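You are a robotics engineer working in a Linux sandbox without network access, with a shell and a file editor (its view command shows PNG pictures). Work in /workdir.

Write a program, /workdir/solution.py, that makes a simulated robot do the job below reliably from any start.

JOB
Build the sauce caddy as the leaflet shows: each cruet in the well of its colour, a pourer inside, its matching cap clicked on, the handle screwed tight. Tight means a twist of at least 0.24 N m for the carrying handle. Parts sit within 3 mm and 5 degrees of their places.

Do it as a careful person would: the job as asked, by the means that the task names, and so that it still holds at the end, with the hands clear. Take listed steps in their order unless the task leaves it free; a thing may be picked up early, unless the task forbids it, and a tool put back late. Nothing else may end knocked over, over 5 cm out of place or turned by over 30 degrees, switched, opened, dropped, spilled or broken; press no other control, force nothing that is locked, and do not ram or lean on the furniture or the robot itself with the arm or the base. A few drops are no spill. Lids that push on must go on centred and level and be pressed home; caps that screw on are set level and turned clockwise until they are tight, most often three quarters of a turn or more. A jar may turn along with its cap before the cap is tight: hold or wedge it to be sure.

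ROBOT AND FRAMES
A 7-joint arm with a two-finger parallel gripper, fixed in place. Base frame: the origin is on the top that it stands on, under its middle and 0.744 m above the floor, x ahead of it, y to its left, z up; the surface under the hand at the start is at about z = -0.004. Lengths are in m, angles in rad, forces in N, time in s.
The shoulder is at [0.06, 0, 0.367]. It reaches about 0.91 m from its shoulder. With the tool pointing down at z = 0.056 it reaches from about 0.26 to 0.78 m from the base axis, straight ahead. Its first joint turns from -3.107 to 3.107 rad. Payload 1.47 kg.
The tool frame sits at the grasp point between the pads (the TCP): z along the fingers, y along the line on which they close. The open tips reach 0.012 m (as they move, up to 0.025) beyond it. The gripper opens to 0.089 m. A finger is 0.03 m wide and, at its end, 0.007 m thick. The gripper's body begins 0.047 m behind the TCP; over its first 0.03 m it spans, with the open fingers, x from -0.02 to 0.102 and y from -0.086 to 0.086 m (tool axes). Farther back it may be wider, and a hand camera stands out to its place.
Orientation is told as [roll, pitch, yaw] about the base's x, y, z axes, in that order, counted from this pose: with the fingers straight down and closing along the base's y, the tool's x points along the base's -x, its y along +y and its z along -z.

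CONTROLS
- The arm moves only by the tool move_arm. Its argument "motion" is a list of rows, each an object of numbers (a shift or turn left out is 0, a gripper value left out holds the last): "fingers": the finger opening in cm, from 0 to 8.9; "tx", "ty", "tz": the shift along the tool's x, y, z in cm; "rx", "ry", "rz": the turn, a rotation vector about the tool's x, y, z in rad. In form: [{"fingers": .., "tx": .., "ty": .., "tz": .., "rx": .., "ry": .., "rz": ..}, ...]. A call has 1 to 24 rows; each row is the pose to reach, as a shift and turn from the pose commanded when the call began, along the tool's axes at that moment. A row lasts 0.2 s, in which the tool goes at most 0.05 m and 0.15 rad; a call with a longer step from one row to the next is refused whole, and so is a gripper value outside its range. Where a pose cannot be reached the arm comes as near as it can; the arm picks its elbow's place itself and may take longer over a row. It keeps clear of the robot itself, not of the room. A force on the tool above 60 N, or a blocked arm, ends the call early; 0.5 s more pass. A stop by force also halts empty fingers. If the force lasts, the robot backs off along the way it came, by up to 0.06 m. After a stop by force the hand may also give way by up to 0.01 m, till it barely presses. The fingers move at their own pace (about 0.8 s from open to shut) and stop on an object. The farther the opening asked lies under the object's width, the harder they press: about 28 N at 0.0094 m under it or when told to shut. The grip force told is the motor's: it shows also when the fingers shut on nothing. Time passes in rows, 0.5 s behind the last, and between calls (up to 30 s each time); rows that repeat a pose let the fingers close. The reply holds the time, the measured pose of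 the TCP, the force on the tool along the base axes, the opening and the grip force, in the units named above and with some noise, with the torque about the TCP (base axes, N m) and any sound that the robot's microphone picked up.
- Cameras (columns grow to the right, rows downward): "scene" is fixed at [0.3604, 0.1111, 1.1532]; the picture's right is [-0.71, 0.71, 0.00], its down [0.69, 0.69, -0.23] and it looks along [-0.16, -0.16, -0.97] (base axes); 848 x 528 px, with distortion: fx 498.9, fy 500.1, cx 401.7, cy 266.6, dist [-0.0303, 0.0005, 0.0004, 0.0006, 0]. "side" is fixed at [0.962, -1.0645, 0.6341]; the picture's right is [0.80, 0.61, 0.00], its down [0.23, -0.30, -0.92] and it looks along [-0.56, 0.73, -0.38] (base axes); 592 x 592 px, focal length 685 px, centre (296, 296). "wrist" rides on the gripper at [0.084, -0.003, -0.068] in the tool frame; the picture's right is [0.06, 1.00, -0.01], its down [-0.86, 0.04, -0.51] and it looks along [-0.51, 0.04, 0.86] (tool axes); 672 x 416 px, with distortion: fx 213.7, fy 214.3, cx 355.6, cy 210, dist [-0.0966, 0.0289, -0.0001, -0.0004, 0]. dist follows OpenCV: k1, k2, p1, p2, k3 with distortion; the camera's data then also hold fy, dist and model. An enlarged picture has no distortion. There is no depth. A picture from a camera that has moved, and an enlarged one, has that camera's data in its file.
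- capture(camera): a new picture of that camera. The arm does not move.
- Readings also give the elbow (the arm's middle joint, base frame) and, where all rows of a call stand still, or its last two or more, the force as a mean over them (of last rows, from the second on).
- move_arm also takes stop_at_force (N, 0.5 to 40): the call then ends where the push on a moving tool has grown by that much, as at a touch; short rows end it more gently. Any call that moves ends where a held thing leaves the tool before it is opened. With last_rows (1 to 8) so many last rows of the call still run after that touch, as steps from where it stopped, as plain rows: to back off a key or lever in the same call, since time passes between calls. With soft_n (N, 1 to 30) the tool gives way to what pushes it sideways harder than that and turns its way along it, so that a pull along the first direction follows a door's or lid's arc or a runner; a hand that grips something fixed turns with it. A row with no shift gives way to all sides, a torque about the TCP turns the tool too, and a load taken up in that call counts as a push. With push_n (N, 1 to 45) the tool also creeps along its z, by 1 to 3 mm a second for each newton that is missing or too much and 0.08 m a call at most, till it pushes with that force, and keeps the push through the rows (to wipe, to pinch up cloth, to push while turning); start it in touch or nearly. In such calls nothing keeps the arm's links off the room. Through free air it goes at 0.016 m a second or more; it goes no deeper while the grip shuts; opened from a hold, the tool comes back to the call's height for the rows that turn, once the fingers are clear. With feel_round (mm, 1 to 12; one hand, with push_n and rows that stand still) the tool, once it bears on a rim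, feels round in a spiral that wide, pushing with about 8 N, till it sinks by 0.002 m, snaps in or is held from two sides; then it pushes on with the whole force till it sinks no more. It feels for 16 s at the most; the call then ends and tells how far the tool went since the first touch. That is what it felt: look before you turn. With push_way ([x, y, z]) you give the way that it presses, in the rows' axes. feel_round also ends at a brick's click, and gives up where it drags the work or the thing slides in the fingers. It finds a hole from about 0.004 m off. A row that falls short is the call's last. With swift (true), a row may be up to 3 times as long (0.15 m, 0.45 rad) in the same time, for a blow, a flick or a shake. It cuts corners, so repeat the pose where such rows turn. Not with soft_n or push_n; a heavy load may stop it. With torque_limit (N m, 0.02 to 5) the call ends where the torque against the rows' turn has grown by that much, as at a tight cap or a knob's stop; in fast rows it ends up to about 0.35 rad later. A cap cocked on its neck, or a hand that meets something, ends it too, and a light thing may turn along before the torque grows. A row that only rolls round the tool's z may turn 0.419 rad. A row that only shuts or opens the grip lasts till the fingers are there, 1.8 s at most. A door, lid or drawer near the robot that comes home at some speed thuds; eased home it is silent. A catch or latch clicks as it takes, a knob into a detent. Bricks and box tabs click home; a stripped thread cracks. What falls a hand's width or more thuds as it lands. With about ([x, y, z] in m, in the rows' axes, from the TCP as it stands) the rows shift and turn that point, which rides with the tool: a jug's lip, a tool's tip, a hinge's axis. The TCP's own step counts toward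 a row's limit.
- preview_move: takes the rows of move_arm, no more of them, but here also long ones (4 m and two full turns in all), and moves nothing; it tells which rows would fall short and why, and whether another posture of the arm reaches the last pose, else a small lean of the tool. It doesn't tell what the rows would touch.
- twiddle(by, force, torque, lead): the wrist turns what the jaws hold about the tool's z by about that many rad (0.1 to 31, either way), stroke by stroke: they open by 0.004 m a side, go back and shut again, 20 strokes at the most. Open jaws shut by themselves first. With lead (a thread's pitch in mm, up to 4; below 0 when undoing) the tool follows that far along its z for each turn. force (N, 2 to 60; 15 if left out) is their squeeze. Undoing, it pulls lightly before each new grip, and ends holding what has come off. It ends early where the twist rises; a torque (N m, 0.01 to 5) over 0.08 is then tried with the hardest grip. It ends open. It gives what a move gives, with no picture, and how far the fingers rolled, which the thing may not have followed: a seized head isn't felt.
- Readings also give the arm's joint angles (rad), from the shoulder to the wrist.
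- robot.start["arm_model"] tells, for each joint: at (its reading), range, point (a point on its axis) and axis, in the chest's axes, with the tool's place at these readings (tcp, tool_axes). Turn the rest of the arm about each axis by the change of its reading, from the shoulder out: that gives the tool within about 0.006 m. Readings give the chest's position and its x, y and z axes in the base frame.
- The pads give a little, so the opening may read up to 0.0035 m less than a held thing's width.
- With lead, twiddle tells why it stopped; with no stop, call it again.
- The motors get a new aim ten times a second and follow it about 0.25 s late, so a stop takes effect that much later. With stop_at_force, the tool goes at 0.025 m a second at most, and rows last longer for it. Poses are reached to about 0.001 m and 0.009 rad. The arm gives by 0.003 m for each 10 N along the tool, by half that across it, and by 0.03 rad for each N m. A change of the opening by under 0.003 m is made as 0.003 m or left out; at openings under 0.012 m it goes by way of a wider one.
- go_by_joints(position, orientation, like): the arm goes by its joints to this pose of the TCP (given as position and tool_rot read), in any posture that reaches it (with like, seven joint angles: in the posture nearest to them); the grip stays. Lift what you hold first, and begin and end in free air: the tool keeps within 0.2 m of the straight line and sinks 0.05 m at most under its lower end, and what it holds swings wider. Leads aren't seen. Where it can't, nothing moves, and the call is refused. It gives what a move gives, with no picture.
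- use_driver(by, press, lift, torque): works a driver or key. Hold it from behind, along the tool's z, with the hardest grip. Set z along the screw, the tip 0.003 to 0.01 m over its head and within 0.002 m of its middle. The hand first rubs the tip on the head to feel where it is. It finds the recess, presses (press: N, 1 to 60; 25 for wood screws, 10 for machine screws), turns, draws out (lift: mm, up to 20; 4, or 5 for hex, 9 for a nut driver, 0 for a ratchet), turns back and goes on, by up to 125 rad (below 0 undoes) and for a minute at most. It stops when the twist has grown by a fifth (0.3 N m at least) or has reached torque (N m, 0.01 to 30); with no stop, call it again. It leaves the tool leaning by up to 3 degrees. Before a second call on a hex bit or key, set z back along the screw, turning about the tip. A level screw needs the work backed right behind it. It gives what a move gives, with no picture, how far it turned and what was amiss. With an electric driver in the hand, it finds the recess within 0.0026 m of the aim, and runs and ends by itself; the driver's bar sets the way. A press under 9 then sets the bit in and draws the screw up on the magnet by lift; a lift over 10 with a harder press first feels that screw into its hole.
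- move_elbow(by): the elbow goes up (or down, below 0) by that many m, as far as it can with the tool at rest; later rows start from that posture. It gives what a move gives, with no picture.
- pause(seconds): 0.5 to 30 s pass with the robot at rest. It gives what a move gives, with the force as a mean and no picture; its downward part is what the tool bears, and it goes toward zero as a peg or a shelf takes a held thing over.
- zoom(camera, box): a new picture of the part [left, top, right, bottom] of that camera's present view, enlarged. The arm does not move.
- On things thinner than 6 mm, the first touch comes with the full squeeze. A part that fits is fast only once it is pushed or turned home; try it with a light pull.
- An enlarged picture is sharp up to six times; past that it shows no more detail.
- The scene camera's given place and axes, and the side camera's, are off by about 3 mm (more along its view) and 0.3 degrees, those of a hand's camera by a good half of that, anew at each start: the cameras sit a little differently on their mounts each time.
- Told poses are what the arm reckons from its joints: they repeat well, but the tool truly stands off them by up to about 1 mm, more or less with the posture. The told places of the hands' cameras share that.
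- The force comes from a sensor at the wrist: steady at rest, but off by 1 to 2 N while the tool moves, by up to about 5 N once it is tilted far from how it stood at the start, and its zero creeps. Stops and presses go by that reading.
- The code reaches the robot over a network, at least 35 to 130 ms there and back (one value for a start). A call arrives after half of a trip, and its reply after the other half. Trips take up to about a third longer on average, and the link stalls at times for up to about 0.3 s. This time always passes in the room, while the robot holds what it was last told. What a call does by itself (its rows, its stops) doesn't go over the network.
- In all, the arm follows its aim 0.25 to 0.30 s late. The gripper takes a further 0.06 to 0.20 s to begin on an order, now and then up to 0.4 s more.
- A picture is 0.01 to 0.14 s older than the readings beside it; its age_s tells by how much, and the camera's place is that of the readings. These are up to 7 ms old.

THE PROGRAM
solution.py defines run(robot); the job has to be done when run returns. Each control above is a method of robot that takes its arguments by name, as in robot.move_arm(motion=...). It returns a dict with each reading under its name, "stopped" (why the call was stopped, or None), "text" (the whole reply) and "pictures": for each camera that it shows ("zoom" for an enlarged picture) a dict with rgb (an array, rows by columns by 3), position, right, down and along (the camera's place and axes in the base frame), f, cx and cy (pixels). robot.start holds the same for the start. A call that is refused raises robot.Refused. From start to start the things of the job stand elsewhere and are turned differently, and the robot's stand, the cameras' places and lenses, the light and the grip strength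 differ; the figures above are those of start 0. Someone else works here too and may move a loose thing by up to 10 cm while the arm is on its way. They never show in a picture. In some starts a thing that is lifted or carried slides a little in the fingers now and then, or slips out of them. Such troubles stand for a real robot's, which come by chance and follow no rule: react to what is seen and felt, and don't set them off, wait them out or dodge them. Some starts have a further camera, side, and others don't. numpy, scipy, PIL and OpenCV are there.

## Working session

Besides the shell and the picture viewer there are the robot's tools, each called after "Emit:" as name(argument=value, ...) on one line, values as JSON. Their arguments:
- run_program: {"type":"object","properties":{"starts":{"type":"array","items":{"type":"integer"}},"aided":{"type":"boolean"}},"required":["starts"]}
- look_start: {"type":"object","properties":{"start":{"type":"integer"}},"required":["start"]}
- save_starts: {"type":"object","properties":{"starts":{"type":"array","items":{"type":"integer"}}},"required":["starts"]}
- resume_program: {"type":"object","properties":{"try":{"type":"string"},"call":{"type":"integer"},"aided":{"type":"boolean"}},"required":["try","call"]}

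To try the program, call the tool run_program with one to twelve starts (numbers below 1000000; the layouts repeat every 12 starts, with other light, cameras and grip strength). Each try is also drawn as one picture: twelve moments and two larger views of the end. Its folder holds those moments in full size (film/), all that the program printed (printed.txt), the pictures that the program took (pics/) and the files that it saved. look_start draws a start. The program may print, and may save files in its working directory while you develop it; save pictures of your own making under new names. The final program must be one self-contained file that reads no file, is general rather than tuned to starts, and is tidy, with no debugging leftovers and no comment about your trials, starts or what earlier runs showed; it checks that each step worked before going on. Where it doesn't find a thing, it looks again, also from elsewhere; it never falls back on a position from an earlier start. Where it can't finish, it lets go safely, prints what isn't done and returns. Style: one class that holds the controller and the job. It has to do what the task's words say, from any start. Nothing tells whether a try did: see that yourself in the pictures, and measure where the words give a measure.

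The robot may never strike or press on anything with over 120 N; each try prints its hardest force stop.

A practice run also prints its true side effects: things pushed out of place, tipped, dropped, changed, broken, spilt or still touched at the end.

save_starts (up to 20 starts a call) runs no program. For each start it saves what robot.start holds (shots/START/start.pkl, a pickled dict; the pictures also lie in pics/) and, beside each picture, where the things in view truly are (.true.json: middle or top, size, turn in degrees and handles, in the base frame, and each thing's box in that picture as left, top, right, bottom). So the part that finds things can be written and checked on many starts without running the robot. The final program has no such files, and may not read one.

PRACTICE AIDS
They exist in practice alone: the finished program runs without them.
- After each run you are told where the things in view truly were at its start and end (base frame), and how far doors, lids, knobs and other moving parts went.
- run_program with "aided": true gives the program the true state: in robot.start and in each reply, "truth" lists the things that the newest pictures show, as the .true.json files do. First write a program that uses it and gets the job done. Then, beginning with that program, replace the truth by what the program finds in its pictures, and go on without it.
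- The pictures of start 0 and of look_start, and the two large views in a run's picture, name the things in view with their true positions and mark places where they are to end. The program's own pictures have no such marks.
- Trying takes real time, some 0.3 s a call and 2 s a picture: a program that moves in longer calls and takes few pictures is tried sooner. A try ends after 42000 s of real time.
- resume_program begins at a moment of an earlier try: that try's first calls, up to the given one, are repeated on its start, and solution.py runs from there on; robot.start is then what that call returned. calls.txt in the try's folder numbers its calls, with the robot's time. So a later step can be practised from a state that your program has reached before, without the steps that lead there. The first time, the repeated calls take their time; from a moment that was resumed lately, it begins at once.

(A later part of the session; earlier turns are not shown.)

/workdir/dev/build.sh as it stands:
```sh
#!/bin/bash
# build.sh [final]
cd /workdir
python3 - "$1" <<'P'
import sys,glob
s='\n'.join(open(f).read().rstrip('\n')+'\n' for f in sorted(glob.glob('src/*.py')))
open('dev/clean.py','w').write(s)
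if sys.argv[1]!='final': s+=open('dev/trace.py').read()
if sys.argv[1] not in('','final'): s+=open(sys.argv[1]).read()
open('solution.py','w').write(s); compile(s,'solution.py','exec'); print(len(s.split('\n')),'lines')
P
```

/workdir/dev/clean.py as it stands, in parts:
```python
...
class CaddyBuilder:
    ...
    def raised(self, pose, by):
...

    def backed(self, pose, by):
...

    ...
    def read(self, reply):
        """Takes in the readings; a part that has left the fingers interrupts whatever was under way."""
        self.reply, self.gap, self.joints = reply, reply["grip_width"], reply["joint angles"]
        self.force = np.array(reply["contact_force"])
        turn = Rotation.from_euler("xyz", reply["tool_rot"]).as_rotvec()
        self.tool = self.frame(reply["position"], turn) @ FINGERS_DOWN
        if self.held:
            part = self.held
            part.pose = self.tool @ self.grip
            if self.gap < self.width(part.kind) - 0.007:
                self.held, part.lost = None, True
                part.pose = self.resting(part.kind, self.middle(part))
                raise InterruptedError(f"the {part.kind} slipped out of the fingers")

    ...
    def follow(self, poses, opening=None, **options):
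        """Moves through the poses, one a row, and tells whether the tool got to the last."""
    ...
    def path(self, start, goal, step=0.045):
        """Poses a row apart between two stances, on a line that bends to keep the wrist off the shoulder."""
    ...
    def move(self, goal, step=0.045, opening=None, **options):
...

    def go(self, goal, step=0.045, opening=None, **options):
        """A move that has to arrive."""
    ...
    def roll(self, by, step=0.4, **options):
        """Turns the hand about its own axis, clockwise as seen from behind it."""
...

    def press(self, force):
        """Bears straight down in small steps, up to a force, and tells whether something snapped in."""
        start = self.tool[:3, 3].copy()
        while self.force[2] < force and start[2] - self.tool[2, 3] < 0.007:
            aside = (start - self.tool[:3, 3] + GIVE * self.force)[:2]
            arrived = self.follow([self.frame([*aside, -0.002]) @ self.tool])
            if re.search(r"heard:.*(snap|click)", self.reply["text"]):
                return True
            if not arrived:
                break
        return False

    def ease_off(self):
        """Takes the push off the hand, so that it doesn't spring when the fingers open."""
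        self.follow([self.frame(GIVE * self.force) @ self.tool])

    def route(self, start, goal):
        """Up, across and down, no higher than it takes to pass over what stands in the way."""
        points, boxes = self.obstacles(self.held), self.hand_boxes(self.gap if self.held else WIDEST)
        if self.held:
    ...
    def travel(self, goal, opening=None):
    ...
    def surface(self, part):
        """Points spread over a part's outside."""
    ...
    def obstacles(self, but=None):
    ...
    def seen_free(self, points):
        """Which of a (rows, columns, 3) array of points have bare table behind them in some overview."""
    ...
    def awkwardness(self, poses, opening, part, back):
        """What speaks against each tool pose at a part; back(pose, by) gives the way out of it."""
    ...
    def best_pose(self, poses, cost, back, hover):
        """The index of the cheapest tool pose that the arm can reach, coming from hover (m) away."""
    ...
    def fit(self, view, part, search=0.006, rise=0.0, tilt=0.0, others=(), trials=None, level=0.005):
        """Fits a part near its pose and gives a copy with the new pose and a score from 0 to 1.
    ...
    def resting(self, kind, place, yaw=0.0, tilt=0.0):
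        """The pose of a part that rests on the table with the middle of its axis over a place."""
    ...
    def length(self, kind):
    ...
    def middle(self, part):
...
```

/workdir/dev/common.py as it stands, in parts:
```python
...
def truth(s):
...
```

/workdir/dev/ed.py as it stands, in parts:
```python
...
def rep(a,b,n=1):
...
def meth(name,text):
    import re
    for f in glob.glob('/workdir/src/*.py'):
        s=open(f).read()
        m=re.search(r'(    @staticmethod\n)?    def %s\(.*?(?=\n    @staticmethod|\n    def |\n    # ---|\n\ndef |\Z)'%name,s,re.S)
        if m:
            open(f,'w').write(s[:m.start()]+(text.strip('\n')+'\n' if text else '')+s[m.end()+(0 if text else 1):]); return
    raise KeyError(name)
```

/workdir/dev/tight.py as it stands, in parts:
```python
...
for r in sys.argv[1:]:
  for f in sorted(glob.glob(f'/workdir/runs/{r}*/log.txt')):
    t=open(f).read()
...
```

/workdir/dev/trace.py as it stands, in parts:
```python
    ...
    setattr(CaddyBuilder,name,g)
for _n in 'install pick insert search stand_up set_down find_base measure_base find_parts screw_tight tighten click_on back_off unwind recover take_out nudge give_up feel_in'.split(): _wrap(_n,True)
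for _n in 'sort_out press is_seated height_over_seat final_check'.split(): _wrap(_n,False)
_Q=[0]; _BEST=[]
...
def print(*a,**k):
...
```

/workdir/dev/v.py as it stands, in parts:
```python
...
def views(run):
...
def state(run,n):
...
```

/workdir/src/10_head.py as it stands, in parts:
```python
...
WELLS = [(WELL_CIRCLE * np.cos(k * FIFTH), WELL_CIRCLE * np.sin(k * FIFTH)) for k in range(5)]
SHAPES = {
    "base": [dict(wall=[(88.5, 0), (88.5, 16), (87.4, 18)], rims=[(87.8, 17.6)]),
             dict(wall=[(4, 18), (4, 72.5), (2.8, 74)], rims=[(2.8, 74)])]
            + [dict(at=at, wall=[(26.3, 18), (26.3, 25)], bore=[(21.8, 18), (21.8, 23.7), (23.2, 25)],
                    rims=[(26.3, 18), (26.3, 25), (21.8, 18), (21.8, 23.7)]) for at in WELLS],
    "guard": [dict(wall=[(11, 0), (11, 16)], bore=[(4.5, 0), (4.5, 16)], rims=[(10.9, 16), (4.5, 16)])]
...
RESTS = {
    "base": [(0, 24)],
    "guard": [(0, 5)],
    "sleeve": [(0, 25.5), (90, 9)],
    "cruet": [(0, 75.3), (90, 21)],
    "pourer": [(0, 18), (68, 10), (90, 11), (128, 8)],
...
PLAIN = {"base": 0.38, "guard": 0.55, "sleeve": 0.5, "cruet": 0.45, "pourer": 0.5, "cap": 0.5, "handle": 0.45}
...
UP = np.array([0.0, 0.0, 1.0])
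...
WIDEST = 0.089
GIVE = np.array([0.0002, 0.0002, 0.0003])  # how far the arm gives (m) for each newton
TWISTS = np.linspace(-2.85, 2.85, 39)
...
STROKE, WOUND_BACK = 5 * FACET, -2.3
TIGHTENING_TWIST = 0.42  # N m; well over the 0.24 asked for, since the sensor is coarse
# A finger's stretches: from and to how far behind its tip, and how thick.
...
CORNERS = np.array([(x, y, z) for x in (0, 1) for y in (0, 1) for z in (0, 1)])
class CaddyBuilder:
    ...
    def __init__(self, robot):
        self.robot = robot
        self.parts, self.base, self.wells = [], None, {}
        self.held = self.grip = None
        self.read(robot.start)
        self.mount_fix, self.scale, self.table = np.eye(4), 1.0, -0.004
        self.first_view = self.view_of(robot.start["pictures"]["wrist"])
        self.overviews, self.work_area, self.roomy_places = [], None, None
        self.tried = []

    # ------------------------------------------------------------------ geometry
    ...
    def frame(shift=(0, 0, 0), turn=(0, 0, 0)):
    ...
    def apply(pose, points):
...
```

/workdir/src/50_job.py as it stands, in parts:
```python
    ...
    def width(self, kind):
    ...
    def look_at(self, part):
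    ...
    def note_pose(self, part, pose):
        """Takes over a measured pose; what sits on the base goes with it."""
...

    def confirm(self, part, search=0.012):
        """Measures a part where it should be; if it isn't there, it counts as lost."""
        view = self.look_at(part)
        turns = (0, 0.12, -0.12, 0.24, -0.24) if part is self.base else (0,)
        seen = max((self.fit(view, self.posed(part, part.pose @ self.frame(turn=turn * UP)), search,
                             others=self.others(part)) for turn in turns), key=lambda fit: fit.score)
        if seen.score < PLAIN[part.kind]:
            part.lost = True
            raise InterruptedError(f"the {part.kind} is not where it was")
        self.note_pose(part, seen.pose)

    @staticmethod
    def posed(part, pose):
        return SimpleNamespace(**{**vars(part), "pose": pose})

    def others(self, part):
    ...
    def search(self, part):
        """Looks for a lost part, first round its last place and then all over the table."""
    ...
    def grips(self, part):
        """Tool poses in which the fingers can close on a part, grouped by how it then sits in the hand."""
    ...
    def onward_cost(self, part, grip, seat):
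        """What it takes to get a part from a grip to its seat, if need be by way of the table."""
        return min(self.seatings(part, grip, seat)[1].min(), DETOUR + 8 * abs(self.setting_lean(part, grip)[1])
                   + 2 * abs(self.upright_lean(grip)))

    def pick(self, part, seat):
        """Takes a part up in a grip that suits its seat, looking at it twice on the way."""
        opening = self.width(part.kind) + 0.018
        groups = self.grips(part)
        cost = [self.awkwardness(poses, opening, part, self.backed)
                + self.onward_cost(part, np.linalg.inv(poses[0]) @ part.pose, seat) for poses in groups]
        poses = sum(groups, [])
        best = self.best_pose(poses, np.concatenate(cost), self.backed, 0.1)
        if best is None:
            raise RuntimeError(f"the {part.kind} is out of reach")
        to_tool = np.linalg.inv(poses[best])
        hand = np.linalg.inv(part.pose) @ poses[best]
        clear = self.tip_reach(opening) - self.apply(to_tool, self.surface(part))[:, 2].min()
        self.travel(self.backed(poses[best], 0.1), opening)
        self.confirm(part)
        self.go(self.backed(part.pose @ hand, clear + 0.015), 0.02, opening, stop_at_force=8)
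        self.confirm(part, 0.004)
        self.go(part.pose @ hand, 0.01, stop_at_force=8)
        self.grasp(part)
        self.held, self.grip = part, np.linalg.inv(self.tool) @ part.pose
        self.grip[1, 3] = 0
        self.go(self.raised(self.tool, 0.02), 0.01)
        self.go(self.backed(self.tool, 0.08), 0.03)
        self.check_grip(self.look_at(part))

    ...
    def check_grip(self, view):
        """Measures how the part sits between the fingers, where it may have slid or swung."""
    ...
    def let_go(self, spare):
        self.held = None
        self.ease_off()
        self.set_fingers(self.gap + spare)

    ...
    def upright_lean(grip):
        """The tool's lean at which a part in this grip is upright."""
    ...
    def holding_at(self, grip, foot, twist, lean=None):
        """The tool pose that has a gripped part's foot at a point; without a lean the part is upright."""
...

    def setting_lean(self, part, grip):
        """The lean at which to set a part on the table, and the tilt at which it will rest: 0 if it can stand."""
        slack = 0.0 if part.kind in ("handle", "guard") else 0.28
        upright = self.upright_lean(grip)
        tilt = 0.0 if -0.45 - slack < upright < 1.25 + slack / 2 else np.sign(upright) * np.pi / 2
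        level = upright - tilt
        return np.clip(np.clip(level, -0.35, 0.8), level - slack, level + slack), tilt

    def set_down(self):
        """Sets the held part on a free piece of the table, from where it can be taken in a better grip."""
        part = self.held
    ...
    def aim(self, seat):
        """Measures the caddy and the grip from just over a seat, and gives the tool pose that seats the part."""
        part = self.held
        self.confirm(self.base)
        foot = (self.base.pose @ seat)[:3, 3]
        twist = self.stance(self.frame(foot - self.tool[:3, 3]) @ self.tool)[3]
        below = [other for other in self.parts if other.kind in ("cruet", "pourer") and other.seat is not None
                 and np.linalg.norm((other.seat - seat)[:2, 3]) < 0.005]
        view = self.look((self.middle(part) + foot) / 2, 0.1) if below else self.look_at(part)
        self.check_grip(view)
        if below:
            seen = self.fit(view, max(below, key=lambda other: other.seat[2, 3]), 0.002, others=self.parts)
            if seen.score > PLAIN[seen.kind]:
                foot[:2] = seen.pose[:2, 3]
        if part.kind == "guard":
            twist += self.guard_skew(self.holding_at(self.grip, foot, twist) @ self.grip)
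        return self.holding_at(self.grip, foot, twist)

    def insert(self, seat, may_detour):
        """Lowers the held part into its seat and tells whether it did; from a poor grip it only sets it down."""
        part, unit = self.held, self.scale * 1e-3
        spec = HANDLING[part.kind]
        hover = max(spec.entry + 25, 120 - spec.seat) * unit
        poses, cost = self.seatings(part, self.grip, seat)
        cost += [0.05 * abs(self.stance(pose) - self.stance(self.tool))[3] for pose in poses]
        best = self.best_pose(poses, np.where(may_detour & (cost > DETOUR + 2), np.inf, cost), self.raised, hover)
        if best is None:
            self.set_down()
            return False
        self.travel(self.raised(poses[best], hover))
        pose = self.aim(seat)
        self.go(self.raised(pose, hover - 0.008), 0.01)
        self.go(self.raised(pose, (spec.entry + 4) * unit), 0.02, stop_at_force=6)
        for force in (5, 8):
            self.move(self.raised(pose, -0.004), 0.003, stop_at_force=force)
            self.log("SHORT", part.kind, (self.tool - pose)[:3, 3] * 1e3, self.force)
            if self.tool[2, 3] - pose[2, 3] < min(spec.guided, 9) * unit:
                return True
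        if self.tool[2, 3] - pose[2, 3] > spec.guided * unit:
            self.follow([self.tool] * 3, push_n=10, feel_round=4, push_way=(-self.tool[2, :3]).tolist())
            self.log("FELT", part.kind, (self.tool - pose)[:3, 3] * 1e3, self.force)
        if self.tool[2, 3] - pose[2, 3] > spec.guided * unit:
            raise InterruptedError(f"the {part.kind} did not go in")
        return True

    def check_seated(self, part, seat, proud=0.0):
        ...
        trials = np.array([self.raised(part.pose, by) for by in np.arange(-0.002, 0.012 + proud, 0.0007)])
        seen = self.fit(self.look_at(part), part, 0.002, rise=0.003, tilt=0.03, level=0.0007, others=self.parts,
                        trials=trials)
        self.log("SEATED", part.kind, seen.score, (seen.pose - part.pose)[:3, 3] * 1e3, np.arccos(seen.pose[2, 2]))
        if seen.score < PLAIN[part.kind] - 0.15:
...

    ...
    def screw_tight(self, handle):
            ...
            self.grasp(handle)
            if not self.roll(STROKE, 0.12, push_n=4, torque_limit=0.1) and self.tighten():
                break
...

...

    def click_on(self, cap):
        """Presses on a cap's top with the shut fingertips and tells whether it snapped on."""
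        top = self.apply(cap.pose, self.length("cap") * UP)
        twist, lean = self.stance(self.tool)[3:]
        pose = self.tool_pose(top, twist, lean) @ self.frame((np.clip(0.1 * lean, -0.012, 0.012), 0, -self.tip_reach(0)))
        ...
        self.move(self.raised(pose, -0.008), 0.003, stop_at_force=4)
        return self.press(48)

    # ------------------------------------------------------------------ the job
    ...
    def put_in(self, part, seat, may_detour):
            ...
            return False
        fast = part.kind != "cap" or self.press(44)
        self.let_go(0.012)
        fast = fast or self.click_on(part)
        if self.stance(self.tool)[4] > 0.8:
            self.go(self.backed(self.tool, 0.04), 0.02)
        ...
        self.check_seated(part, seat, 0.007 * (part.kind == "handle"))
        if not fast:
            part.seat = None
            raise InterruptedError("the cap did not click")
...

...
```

```bash
cd /workdir && cat > /tmp/e.py <<'P'
import sys; sys.path.insert(0,'/workdir/dev')
from v import *
for run in ('014_0','014_2','014_6'):
    V=views(run); print(run,'scale %.4f table %.4f'%(V[-1]['scale'],V[-1]['table']),[ (t['centre'][2],t['size']) for t in truth(int(run[4:])) if 'caddy base' in t['name']][:1])
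    R={}
    for n,d in enumerate(V):
        if not d['parts'] or not d['fits']: continue
        k=d['fits'][0][0]
        if any(p[3] and p[0]==k for p in d['parts']): continue
        b,v=state(run,n); P=d['fits'][0][2]
        p=min((q for q in b.parts if q.kind==k),key=lambda q:np.linalg.norm((q.pose-P)[:3,3])); p.pose=P
        if d['fits'][0][3]<.25: continue
        f=b.fit(v,p,.002,rise=.004,others=b.parts)
        nr=sum(q.seat is not None for q in b.parts)
        key=(k,(0 if nr<2 else 1 if nr<7 else 2 if nr<13 else 3) if k=='base' else int(P[2,3]>b.table+.013))
        R.setdefault(key,[]).append((d['fits'][0][3],f.score,(f.pose-d['fits'][0][1])[2,3]*1e3))
    for k in sorted(R): a=np.array(R[k]); print(' ',k,len(a),'old %.2f min %.2f new %.2f min %.2f dz %.1f sd %.1f'%(a[:,0].mean(),a[:,0].min(),a[:,1].mean(),a[:,1].min(),a[:,2].mean(),a[:,2].std()))
P
python3 /tmp/e.py
```

```text
014_0 scale 1.0797 table -0.0031 [(0.036, [0.194, 0.194, 0.08])]
  ('base', 0) 4 old 0.77 min 0.73 new 0.77 min 0.74 dz 0.3 sd 0.2
  ('base', 1) 10 old 0.61 min 0.49 new 0.61 min 0.48 dz -0.1 sd 0.3
  ('base', 2) 14 old 0.52 min 0.37 new 0.55 min 0.50 dz -0.8 sd 0.4
  ('base', 3) 1 old 0.54 min 0.54 new 0.55 min 0.55 dz -0.5 sd 0.0
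  ('cap', 0) 2 old 0.79 min 0.75 new 0.84 min 0.82 dz -1.4 sd 0.1
  ('cap', 1) 1 old 0.39 min 0.39 new 0.70 min 0.70 dz 6.7 sd 0.0
  ('cruet', 0) 10 old 0.71 min 0.58 new 0.78 min 0.63 dz -1.6 sd 0.8
  ('cruet', 1) 5 old 0.80 min 0.69 new 0.81 min 0.74 dz -1.9 sd 0.5
  ('guard', 0) 2 old 0.70 min 0.63 new 0.94 min 0.93 dz -1.5 sd 0.0
  ('guard', 1) 1 old 0.87 min 0.87 new 0.87 min 0.87 dz -1.3 sd 0.0
  ('handle', 1) 3 old 0.67 min 0.65 new 0.68 min 0.66 dz 2.0 sd 3.7
  ('pourer', 0) 11 old 0.88 min 0.82 new 0.88 min 0.82 dz -0.7 sd 0.4
  ('pourer', 1) 5 old 0.86 min 0.81 new 0.86 min 0.82 dz -0.6 sd 0.4
  ('sleeve', 0) 2 old 0.86 min 0.86 new 0.85 min 0.85 dz -0.2 sd 0.1
  ('sleeve', 1) 1 old 0.87 min 0.87 new 0.87 min 0.87 dz -0.4 sd 0.0
014_2 scale 0.9843 table -0.0006 [(0.036, [0.178, 0.178, 0.073])]
  ('base', 0) 4 old 0.76 min 0.73 new 0.76 min 0.74 dz 0.1 sd 0.3
  ('base', 1) 10 old 0.63 min 0.50 new 0.64 min 0.51 dz -0.5 sd 0.3
  ('base', 2) 14 old 0.47 min 0.38 new 0.49 min 0.38 dz -0.4 sd 0.4
  ('base', 3) 9 old 0.47 min 0.30 new 0.51 min 0.36 dz -0.6 sd 0.3
  ('cap', 0) 8 old 0.75 min 0.60 new 0.78 min 0.68 dz -1.3 sd 0.4
  ('cap', 1) 7 old 0.56 min 0.36 new 0.61 min 0.41 dz -0.1 sd 2.5
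  ('cruet', 0) 11 old 0.67 min 0.56 new 0.69 min 0.59 dz -0.9 sd 0.7
  ('cruet', 1) 5 old 0.77 min 0.65 new 0.77 min 0.64 dz -1.1 sd 0.5
  ('guard', 0) 2 old 0.70 min 0.68 new 0.91 min 0.89 dz -1.6 sd 0.2
  ('guard', 1) 1 old 0.83 min 0.83 new 0.85 min 0.85 dz -1.1 sd 0.0
  ('handle', 1) 5 old 0.65 min 0.59 new 0.66 min 0.61 dz 0.7 sd 2.9
  ('pourer', 0) 10 old 0.82 min 0.74 new 0.83 min 0.76 dz -1.2 sd 0.3
  ('pourer', 1) 5 old 0.83 min 0.75 new 0.83 min 0.75 dz -0.3 sd 0.2
  ('sleeve', 0) 2 old 0.84 min 0.82 new 0.84 min 0.82 dz -0.3 sd 0.2
  ('sleeve', 1) 1 old 0.81 min 0.81 new 0.80 min 0.80 dz -1.1 sd 0.0
014_6 scale 1.0255 table -0.0068 [(0.03, [0.185, 0.185, 0.076])]
  ('base', 0) 4 old 0.73 min 0.66 new 0.73 min 0.67 dz 0.0 sd 0.2
  ('base', 1) 10 old 0.61 min 0.42 new 0.62 min 0.47 dz -0.3 sd 0.4
  ('base', 2) 13 old 0.53 min 0.46 new 0.55 min 0.48 dz -0.8 sd 0.4
  ('base', 3) 10 old 0.51 min 0.46 new 0.53 min 0.50 dz -0.9 sd 0.2
  ('cap', 0) 12 old 0.76 min 0.64 new 0.80 min 0.71 dz -1.5 sd 0.5
  ('cap', 1) 5 old 0.60 min 0.42 new 0.68 min 0.59 dz -1.2 sd 0.6
  ('cruet', 0) 10 old 0.67 min 0.61 new 0.70 min 0.62 dz -1.0 sd 0.1
  ('cruet', 1) 5 old 0.73 min 0.61 new 0.73 min 0.59 dz -1.1 sd 0.5
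  ('guard', 0) 2 old 0.72 min 0.65 new 0.92 min 0.91 dz -1.3 sd 0.0
  ('guard', 1) 1 old 0.87 min 0.87 new 0.87 min 0.87 dz -1.5 sd 0.0
  ('handle', 1) 10 old 0.58 min 0.39 new 0.61 min 0.45 dz -0.2 sd 2.6
  ('pourer', 0) 10 old 0.86 min 0.81 new 0.86 min 0.81 dz -0.7 sd 0.3
  ('pourer', 1) 5 old 0.81 min 0.72 new 0.81 min 0.75 dz -0.7 sd 0.3
  ('sleeve', 0) 2 old 0.87 min 0.86 new 0.87 min 0.86 dz -0.1 sd 0.3
  ('sleeve', 1) 1 old 0.81 min 0.81 new 0.81 min 0.81 dz -0.7 sd 0.0
```

```bash
cd /workdir && python3 - <<'P'
import sys; sys.path.insert(0,'/workdir/dev')
from ed import *
rep('''[dict(wall=[(88.5, 0), (88.5, 16), (87.4, 18)], rims=[(87.8, 17.6)]),''','''[dict(wall=[(88.5, 0), (88.5, 16.8), (87.4, 18.7)], rims=[(87.8, 18.4)]),''')
rep('''wall=[(26.3, 18), (26.3, 25)], bore=[(21.8, 18), (21.8, 23.7), (23.2, 25)],
                    rims=[(26.3, 18), (26.3, 25), (21.8, 18), (21.8, 23.7)]) for at in WELLS],''','''wall=[(26.3, 18.7), (26.3, 25.9)], bore=[(21.8, 18.7), (21.8, 24.6), (23.2, 25.9)],
                    rims=[(26.3, 18.8), (26.3, 25.9), (21.8, 18.8), (21.8, 24.6)]) for at in WELLS],''')
rep('dict(wall=[(4, 18), (4, 72.5)','dict(wall=[(4, 18.7), (4, 72.5)')
rep('''        self.held = self.grip = None
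''','''        self.held = self.grip = None
        self.snapped, self.sprung = False, np.zeros(3)
''')
rep('''        self.force = np.array(reply["contact_force"])
''','''        self.force = np.array(reply["contact_force"])
        self.snapped |= bool(re.search(r"heard:.*(snap|click)", reply["text"]))
''')
meth('press','''
    def press(self, force):
        """Bears straight down in small steps, until the force is reached or something snaps in or gives way."""
        start = self.tool[:3, 3]
        while self.force[2] < force and not self.snapped and start[2] - self.tool[2, 3] < 0.005:
            goal = self.frame([*(start - self.tool[:3, 3] + SIDEWAYS_GIVE * self.force)[:2], -0.002]) @ self.tool
            if not self.follow([goal]) or self.sprung[2] < -0.03:
                break
            self.sprung += (goal - self.tool)[:3, 3]
''')
meth('ease_off','''
    def ease_off(self):
        """Takes back what the arm has given in pressing, so that it doesn't spring when it comes free."""
        sprung, self.sprung = self.sprung, np.zeros(3)
        if sprung.any():
            self.follow([self.frame(-sprung) @ self.tool])
''')
rep('GIVE = np.array([0.0002, 0.0002, 0.0003])  # how far the arm gives (m) for each newton','SIDEWAYS_GIVE = 0.0002  # m for each newton')
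rep('TIGHTENING_TWIST = 0.42  # N m; well over the 0.24 asked for, since the sensor is coarse','TIGHT = 0.24  # N m')
meth('confirm','''
    def confirm(self, part, search=0.012):
        """Measures a part where it should be; if it isn't there, it counts as lost."""
        view, starts = self.look_at(part), [part.pose]
        if part is self.base:
            level = self.raised(part.pose, self.table - part.pose[2, 3])
            starts = [level @ self.frame(turn=turn * UP) for turn in (0, 0.12, -0.12, 0.24, -0.24)]
        seen = max((self.fit(view, self.posed(part, start), search, rise=0.001, others=self.others(part),
                             tilt=0.02 * (abs(start[2, 2]) < 0.999)) for start in starts), key=lambda fit: fit.score)
        if seen.score < PLAIN[part.kind] - 0.1:
            part.lost = True
            raise InterruptedError(f"the {part.kind} is not where it was")
        self.note_pose(part, seen.pose)
''')
rep('''    def pick(self, part, seat):
        """Takes a part up in a grip that suits its seat, looking at it twice on the way."""
        opening = self.width(part.kind) + 0.018
        groups = self.grips(part)
        cost = [self.awkwardness(poses, opening, part, self.backed)
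                + self.onward_cost(part, np.linalg.inv(poses[0]) @ part.pose, seat) for poses in groups]
        poses = sum(groups, [])
        best = self.best_pose(poses, np.concatenate(cost), self.backed, 0.1)
''','''    def pickings(self, part, resting, seat):
        """The tool poses that grip a part in a resting pose, and what each costs until it is in its seat."""
        groups, costs = self.grips(self.posed(part, resting)), []
        for poses in groups:
            costs.append(self.awkwardness(poses, self.width(part.kind) + 0.018, part, self.backed))
            if np.isfinite(costs[-1].min()):
                costs[-1] += self.onward_cost(part, np.linalg.inv(poses[0]) @ resting, seat)
        return sum(groups, []), np.concatenate(costs)

    def pick(self, part, seat):
        """Takes a part up in a grip that suits its seat, looking at it twice on the way."""
        opening = self.width(part.kind) + 0.018
        poses, cost = self.pickings(part, part.pose, seat)
        best = self.best_pose(poses, cost, self.backed, 0.1)
''')
meth('setting_lean','''
    def setting_lean(self, part, grip):
        """The lean at which to set a part on the table, and the tilt at which it will rest: 0 if it can stand."""
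        slack = 0.0 if part.kind in ("handle", "guard") else 0.28
        upright, tilt = self.upright_lean(grip), 0.0
        if not -0.45 - slack < upright < 1.25 + slack / 2:
            tilt = np.radians(min((tilt for tilt, _ in RESTS[part.kind] if tilt), default=0))
        level = upright - np.sign(upright) * tilt
        return np.clip(np.clip(level, -0.35, 0.8), level - slack, level + slack), tilt
''')
rep('8 * abs(self.setting_lean(part, grip)[1])','8 * self.setting_lean(part, grip)[1]')
meth('set_down','''
    def set_down(self, seat=None):
        """Sets the held part on a free piece of the table, from where it can be taken in a grip that suits a seat."""
        part = self.held
        lean, tilt = self.setting_lean(part, self.grip)
        spots = np.column_stack([self.roomy_places, np.full(len(self.roomy_places), self.table)])
        room = np.linalg.norm(self.obstacles(part)[:, :2] - spots[:, None, :2], axis=2).min(1)
        room *= self.seen_free(spots[:, None] + (CORNERS - 0.5) * [0.03, 0.03, 0]).mean(1)
        options = [(spot, twist) for spot in spots[np.argsort(-room)[:5 if tilt else 8]]
                   for twist in TWISTS[::6 if tilt else 2]]

        def touching(spot, twist):
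            pose = self.holding_at(self.grip, spot, twist, lean)
            points = self.surface(self.posed(part, pose @ self.grip))
            return self.frame(spot - [*points[:, :2].mean(0), points[:, 2].min()]) @ pose

        def settled(pose):
            place = self.middle(self.posed(part, pose)) if tilt else pose[:3, 3]
            return self.resting(part.kind, place, np.arctan2(-pose[0, 1], pose[1, 1]) if not tilt else
                                np.arctan2(pose[1, 2], pose[0, 2]), tilt)

        poses = [touching(*option) for option in options]
        cost = self.awkwardness(poses, self.gap + 0.025, part, self.raised)
        if tilt and seat is not None:
            cost += [min(50, self.pickings(part, settled(pose @ self.grip), seat)[1].min()) for pose in poses]
        best = self.best_pose(poses, cost, self.raised, 0.06)
        if best is None:
            raise RuntimeError(f"there is no room to set the {part.kind} down")
        self.travel(self.raised(poses[best], 0.06))
        self.check_grip(self.look_at(part))
        self.go(self.raised(touching(*options[best]), 0.015), 0.02, stop_at_force=6)
        self.move(self.raised(self.tool, -0.022), 0.002, stop_at_force=4)
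        self.let_go(0.025)
        part.pose = settled(part.pose)
        self.go(self.raised(self.backed(self.tool, 0.04), 0.05), 0.02)
''')
rep('''            self.set_down()
            return False''','''            self.set_down(seat)
            return False''')
rep('''        for force in (5, 8):
            self.move(self.raised(pose, -0.004), 0.003, stop_at_force=force)
            self.log("SHORT", part.kind, (self.tool - pose)[:3, 3] * 1e3, self.force)
''','''        for force in (5, 8):
            self.move(self.raised(pose, -0.008), 0.003, stop_at_force=force)
            self.log("SHORT", part.kind, (self.tool - pose)[:3, 3] * 1e3)
            if self.tool[2, 3] - pose[2, 3] < -0.0065:
                raise InterruptedError(f"the {part.kind} met no seat")
''')
rep('''(self.tool - pose)[:3, 3] * 1e3, self.force)
        if self.tool[2, 3] - pose[2, 3] > spec.guided * unit:''','''(self.tool - pose)[:3, 3] * 1e3)
        if self.tool[2, 3] - pose[2, 3] > spec.guided * unit and not self.snapped:''')
rep('''        seen = self.fit(self.look_at(part), part, 0.002, rise=0.003, tilt=0.03, level=0.0007, others=self.parts,
                        trials=trials)
''','''        view = self.look_at(part)
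        seen = max((self.fit(view, part, 0.0015, rise=0.002, tilt=0.02, level=0.001, others=self.parts, trials=start)
                    for start in (part.pose[None], None, trials)), key=lambda fit: fit.score)
''')
rep('self.roll(STROKE, 0.12, push_n=4, torque_limit=0.1) and self.tighten():','self.roll(STROKE, 0.06, push_n=3, torque_limit=0.1) and self.tighten(next(pushes)):')
rep('''        self.confirm(self.base)
        for _ in range(14):''','''        self.confirm(self.base)
        pushes = itertools.cycle((9, 20, 3))
        for _ in range(14):''')
rep('import re\n','import itertools\nimport re\n')
meth('tighten','''
    def tighten(self, push):
        """Pins the caddy to the table by its handle, turns on slowly and tells whether the twist came up."""
        twists = [0.0, 0.0]
        while len(twists) < 30 and self.joints[6] < 3.0:
            self.press(push)
            self.roll(0.025)
            twists.append(self.reply["moment"][2])
            if np.median(twists[-3:]) > 1.5 * TIGHT:
                return True
            if len(twists) > 10 and max(twists[-3:]) < 0.08:
                break
        return sum(twist > 1.2 * TIGHT for twist in twists) >= 4
''')
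rep('''"""Presses on a cap's top with the shut fingertips and tells whether it snapped on."""
        top = self.apply(cap.pose, self.length("cap") * UP)
''','''"""Presses on a cap's top with the shut fingertips."""
''')
rep('def click_on(self, cap):','def click_on(self, top):')
rep('''        return self.press(48)
''','''        self.press(50)
        self.ease_off()
''')
rep('''        fast = part.kind != "cap" or self.press(44)
        self.let_go(0.012)
        fast = fast or self.click_on(part)
''','''        put = part.pose
        if part.kind == "cap":
            self.press(46)
        self.let_go(0.012)
        part.pose = put
        if part.kind == "cap" and not self.snapped:
            self.click_on(self.apply(put, self.length("cap") * UP))
''')
rep('''        if not fast:
''','''        if part.kind == "cap" and not self.snapped:
''')
rep('''        self.tried = []
        for attempt''','''        self.tried, self.snapped = [], False
        for attempt''')
P
sed -i 's/press is_seated/is_seated/' dev/trace.py
cat > dev/st.sh <<'EOF'
#!/bin/bash
# st.sh RUN : statistics of a batch
python3 - "$@" <<'P'
import sys,re,glob,numpy as np
S={}
for r in sys.argv[1:]:
  for f in sorted(glob.glob(f'/workdir/runs/{r}*/log.txt')):
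    n=f.split('/')[3].replace('start',''); t=open(f).read()
    def add(k,v,c): S.setdefault(k,[]).append((float(v),n+c))
    for c,k,s,z,a in re.findall(r'(#\d+) +SEATED (\w+) (\S+) \[\S+ \S+ (\S+)\] (\S+)',t): add(('seat score',k),s,c); add(('seat dz',k),z,c); add(('seat tilt',k),a,c)
    for c,w,k,z in re.findall(r'(#\d+) +(SHORT|FELT) (\w+) \[\S+ \S+ (\S+)\]',t): add((w,k),z,c)
    for c,k,s in re.findall(r'confirm view(\d+) (\w+) (\S+)',t):
        if float(s)>.22: add(('confirm',k),s,':'+c)
    H={}
    for c,k,s in re.findall(r'fit view(\d+) (\w+) held (\S+)',t): H[c,k]=max(H.get((c,k),0),float(s))
    for (c,k),s in H.items(): add(('held',k),s,':'+c)
    for c,s in re.findall(r'(#\d+) +POSE P.* (\S+)\n',t): add(('cost',''),s,c)
    for c,F in re.findall(r'(#\d+) .*, ([-\d.]+)\] Mz.*heard: snap',t): add(('snapF',''),F,c)
    for c,q in re.findall(r'(#\d+) .* q ([-\d. ]+) ;',t):
        q=list(map(float,q.split()))
        if 3<=int(n.split('_')[1])%12<=8: add(('elbow y (wall)',''),.3*np.sin(q[1])*np.sin(q[0]),c)
for k in sorted(S):
    v=sorted(S[k]); print(*k,len(v),'med %.2f'%v[len(v)//2][0],*(['min %.2f %s'%v[0]] if k[0] not in('seat tilt','cost','elbow y (wall)') else []),*(['max %.2f %s'%v[-1]] if k[0] not in('confirm','held','seat score') else []))
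P
EOF
chmod +x dev/st.sh; dev/build.sh
```

```text
1411 lines
```

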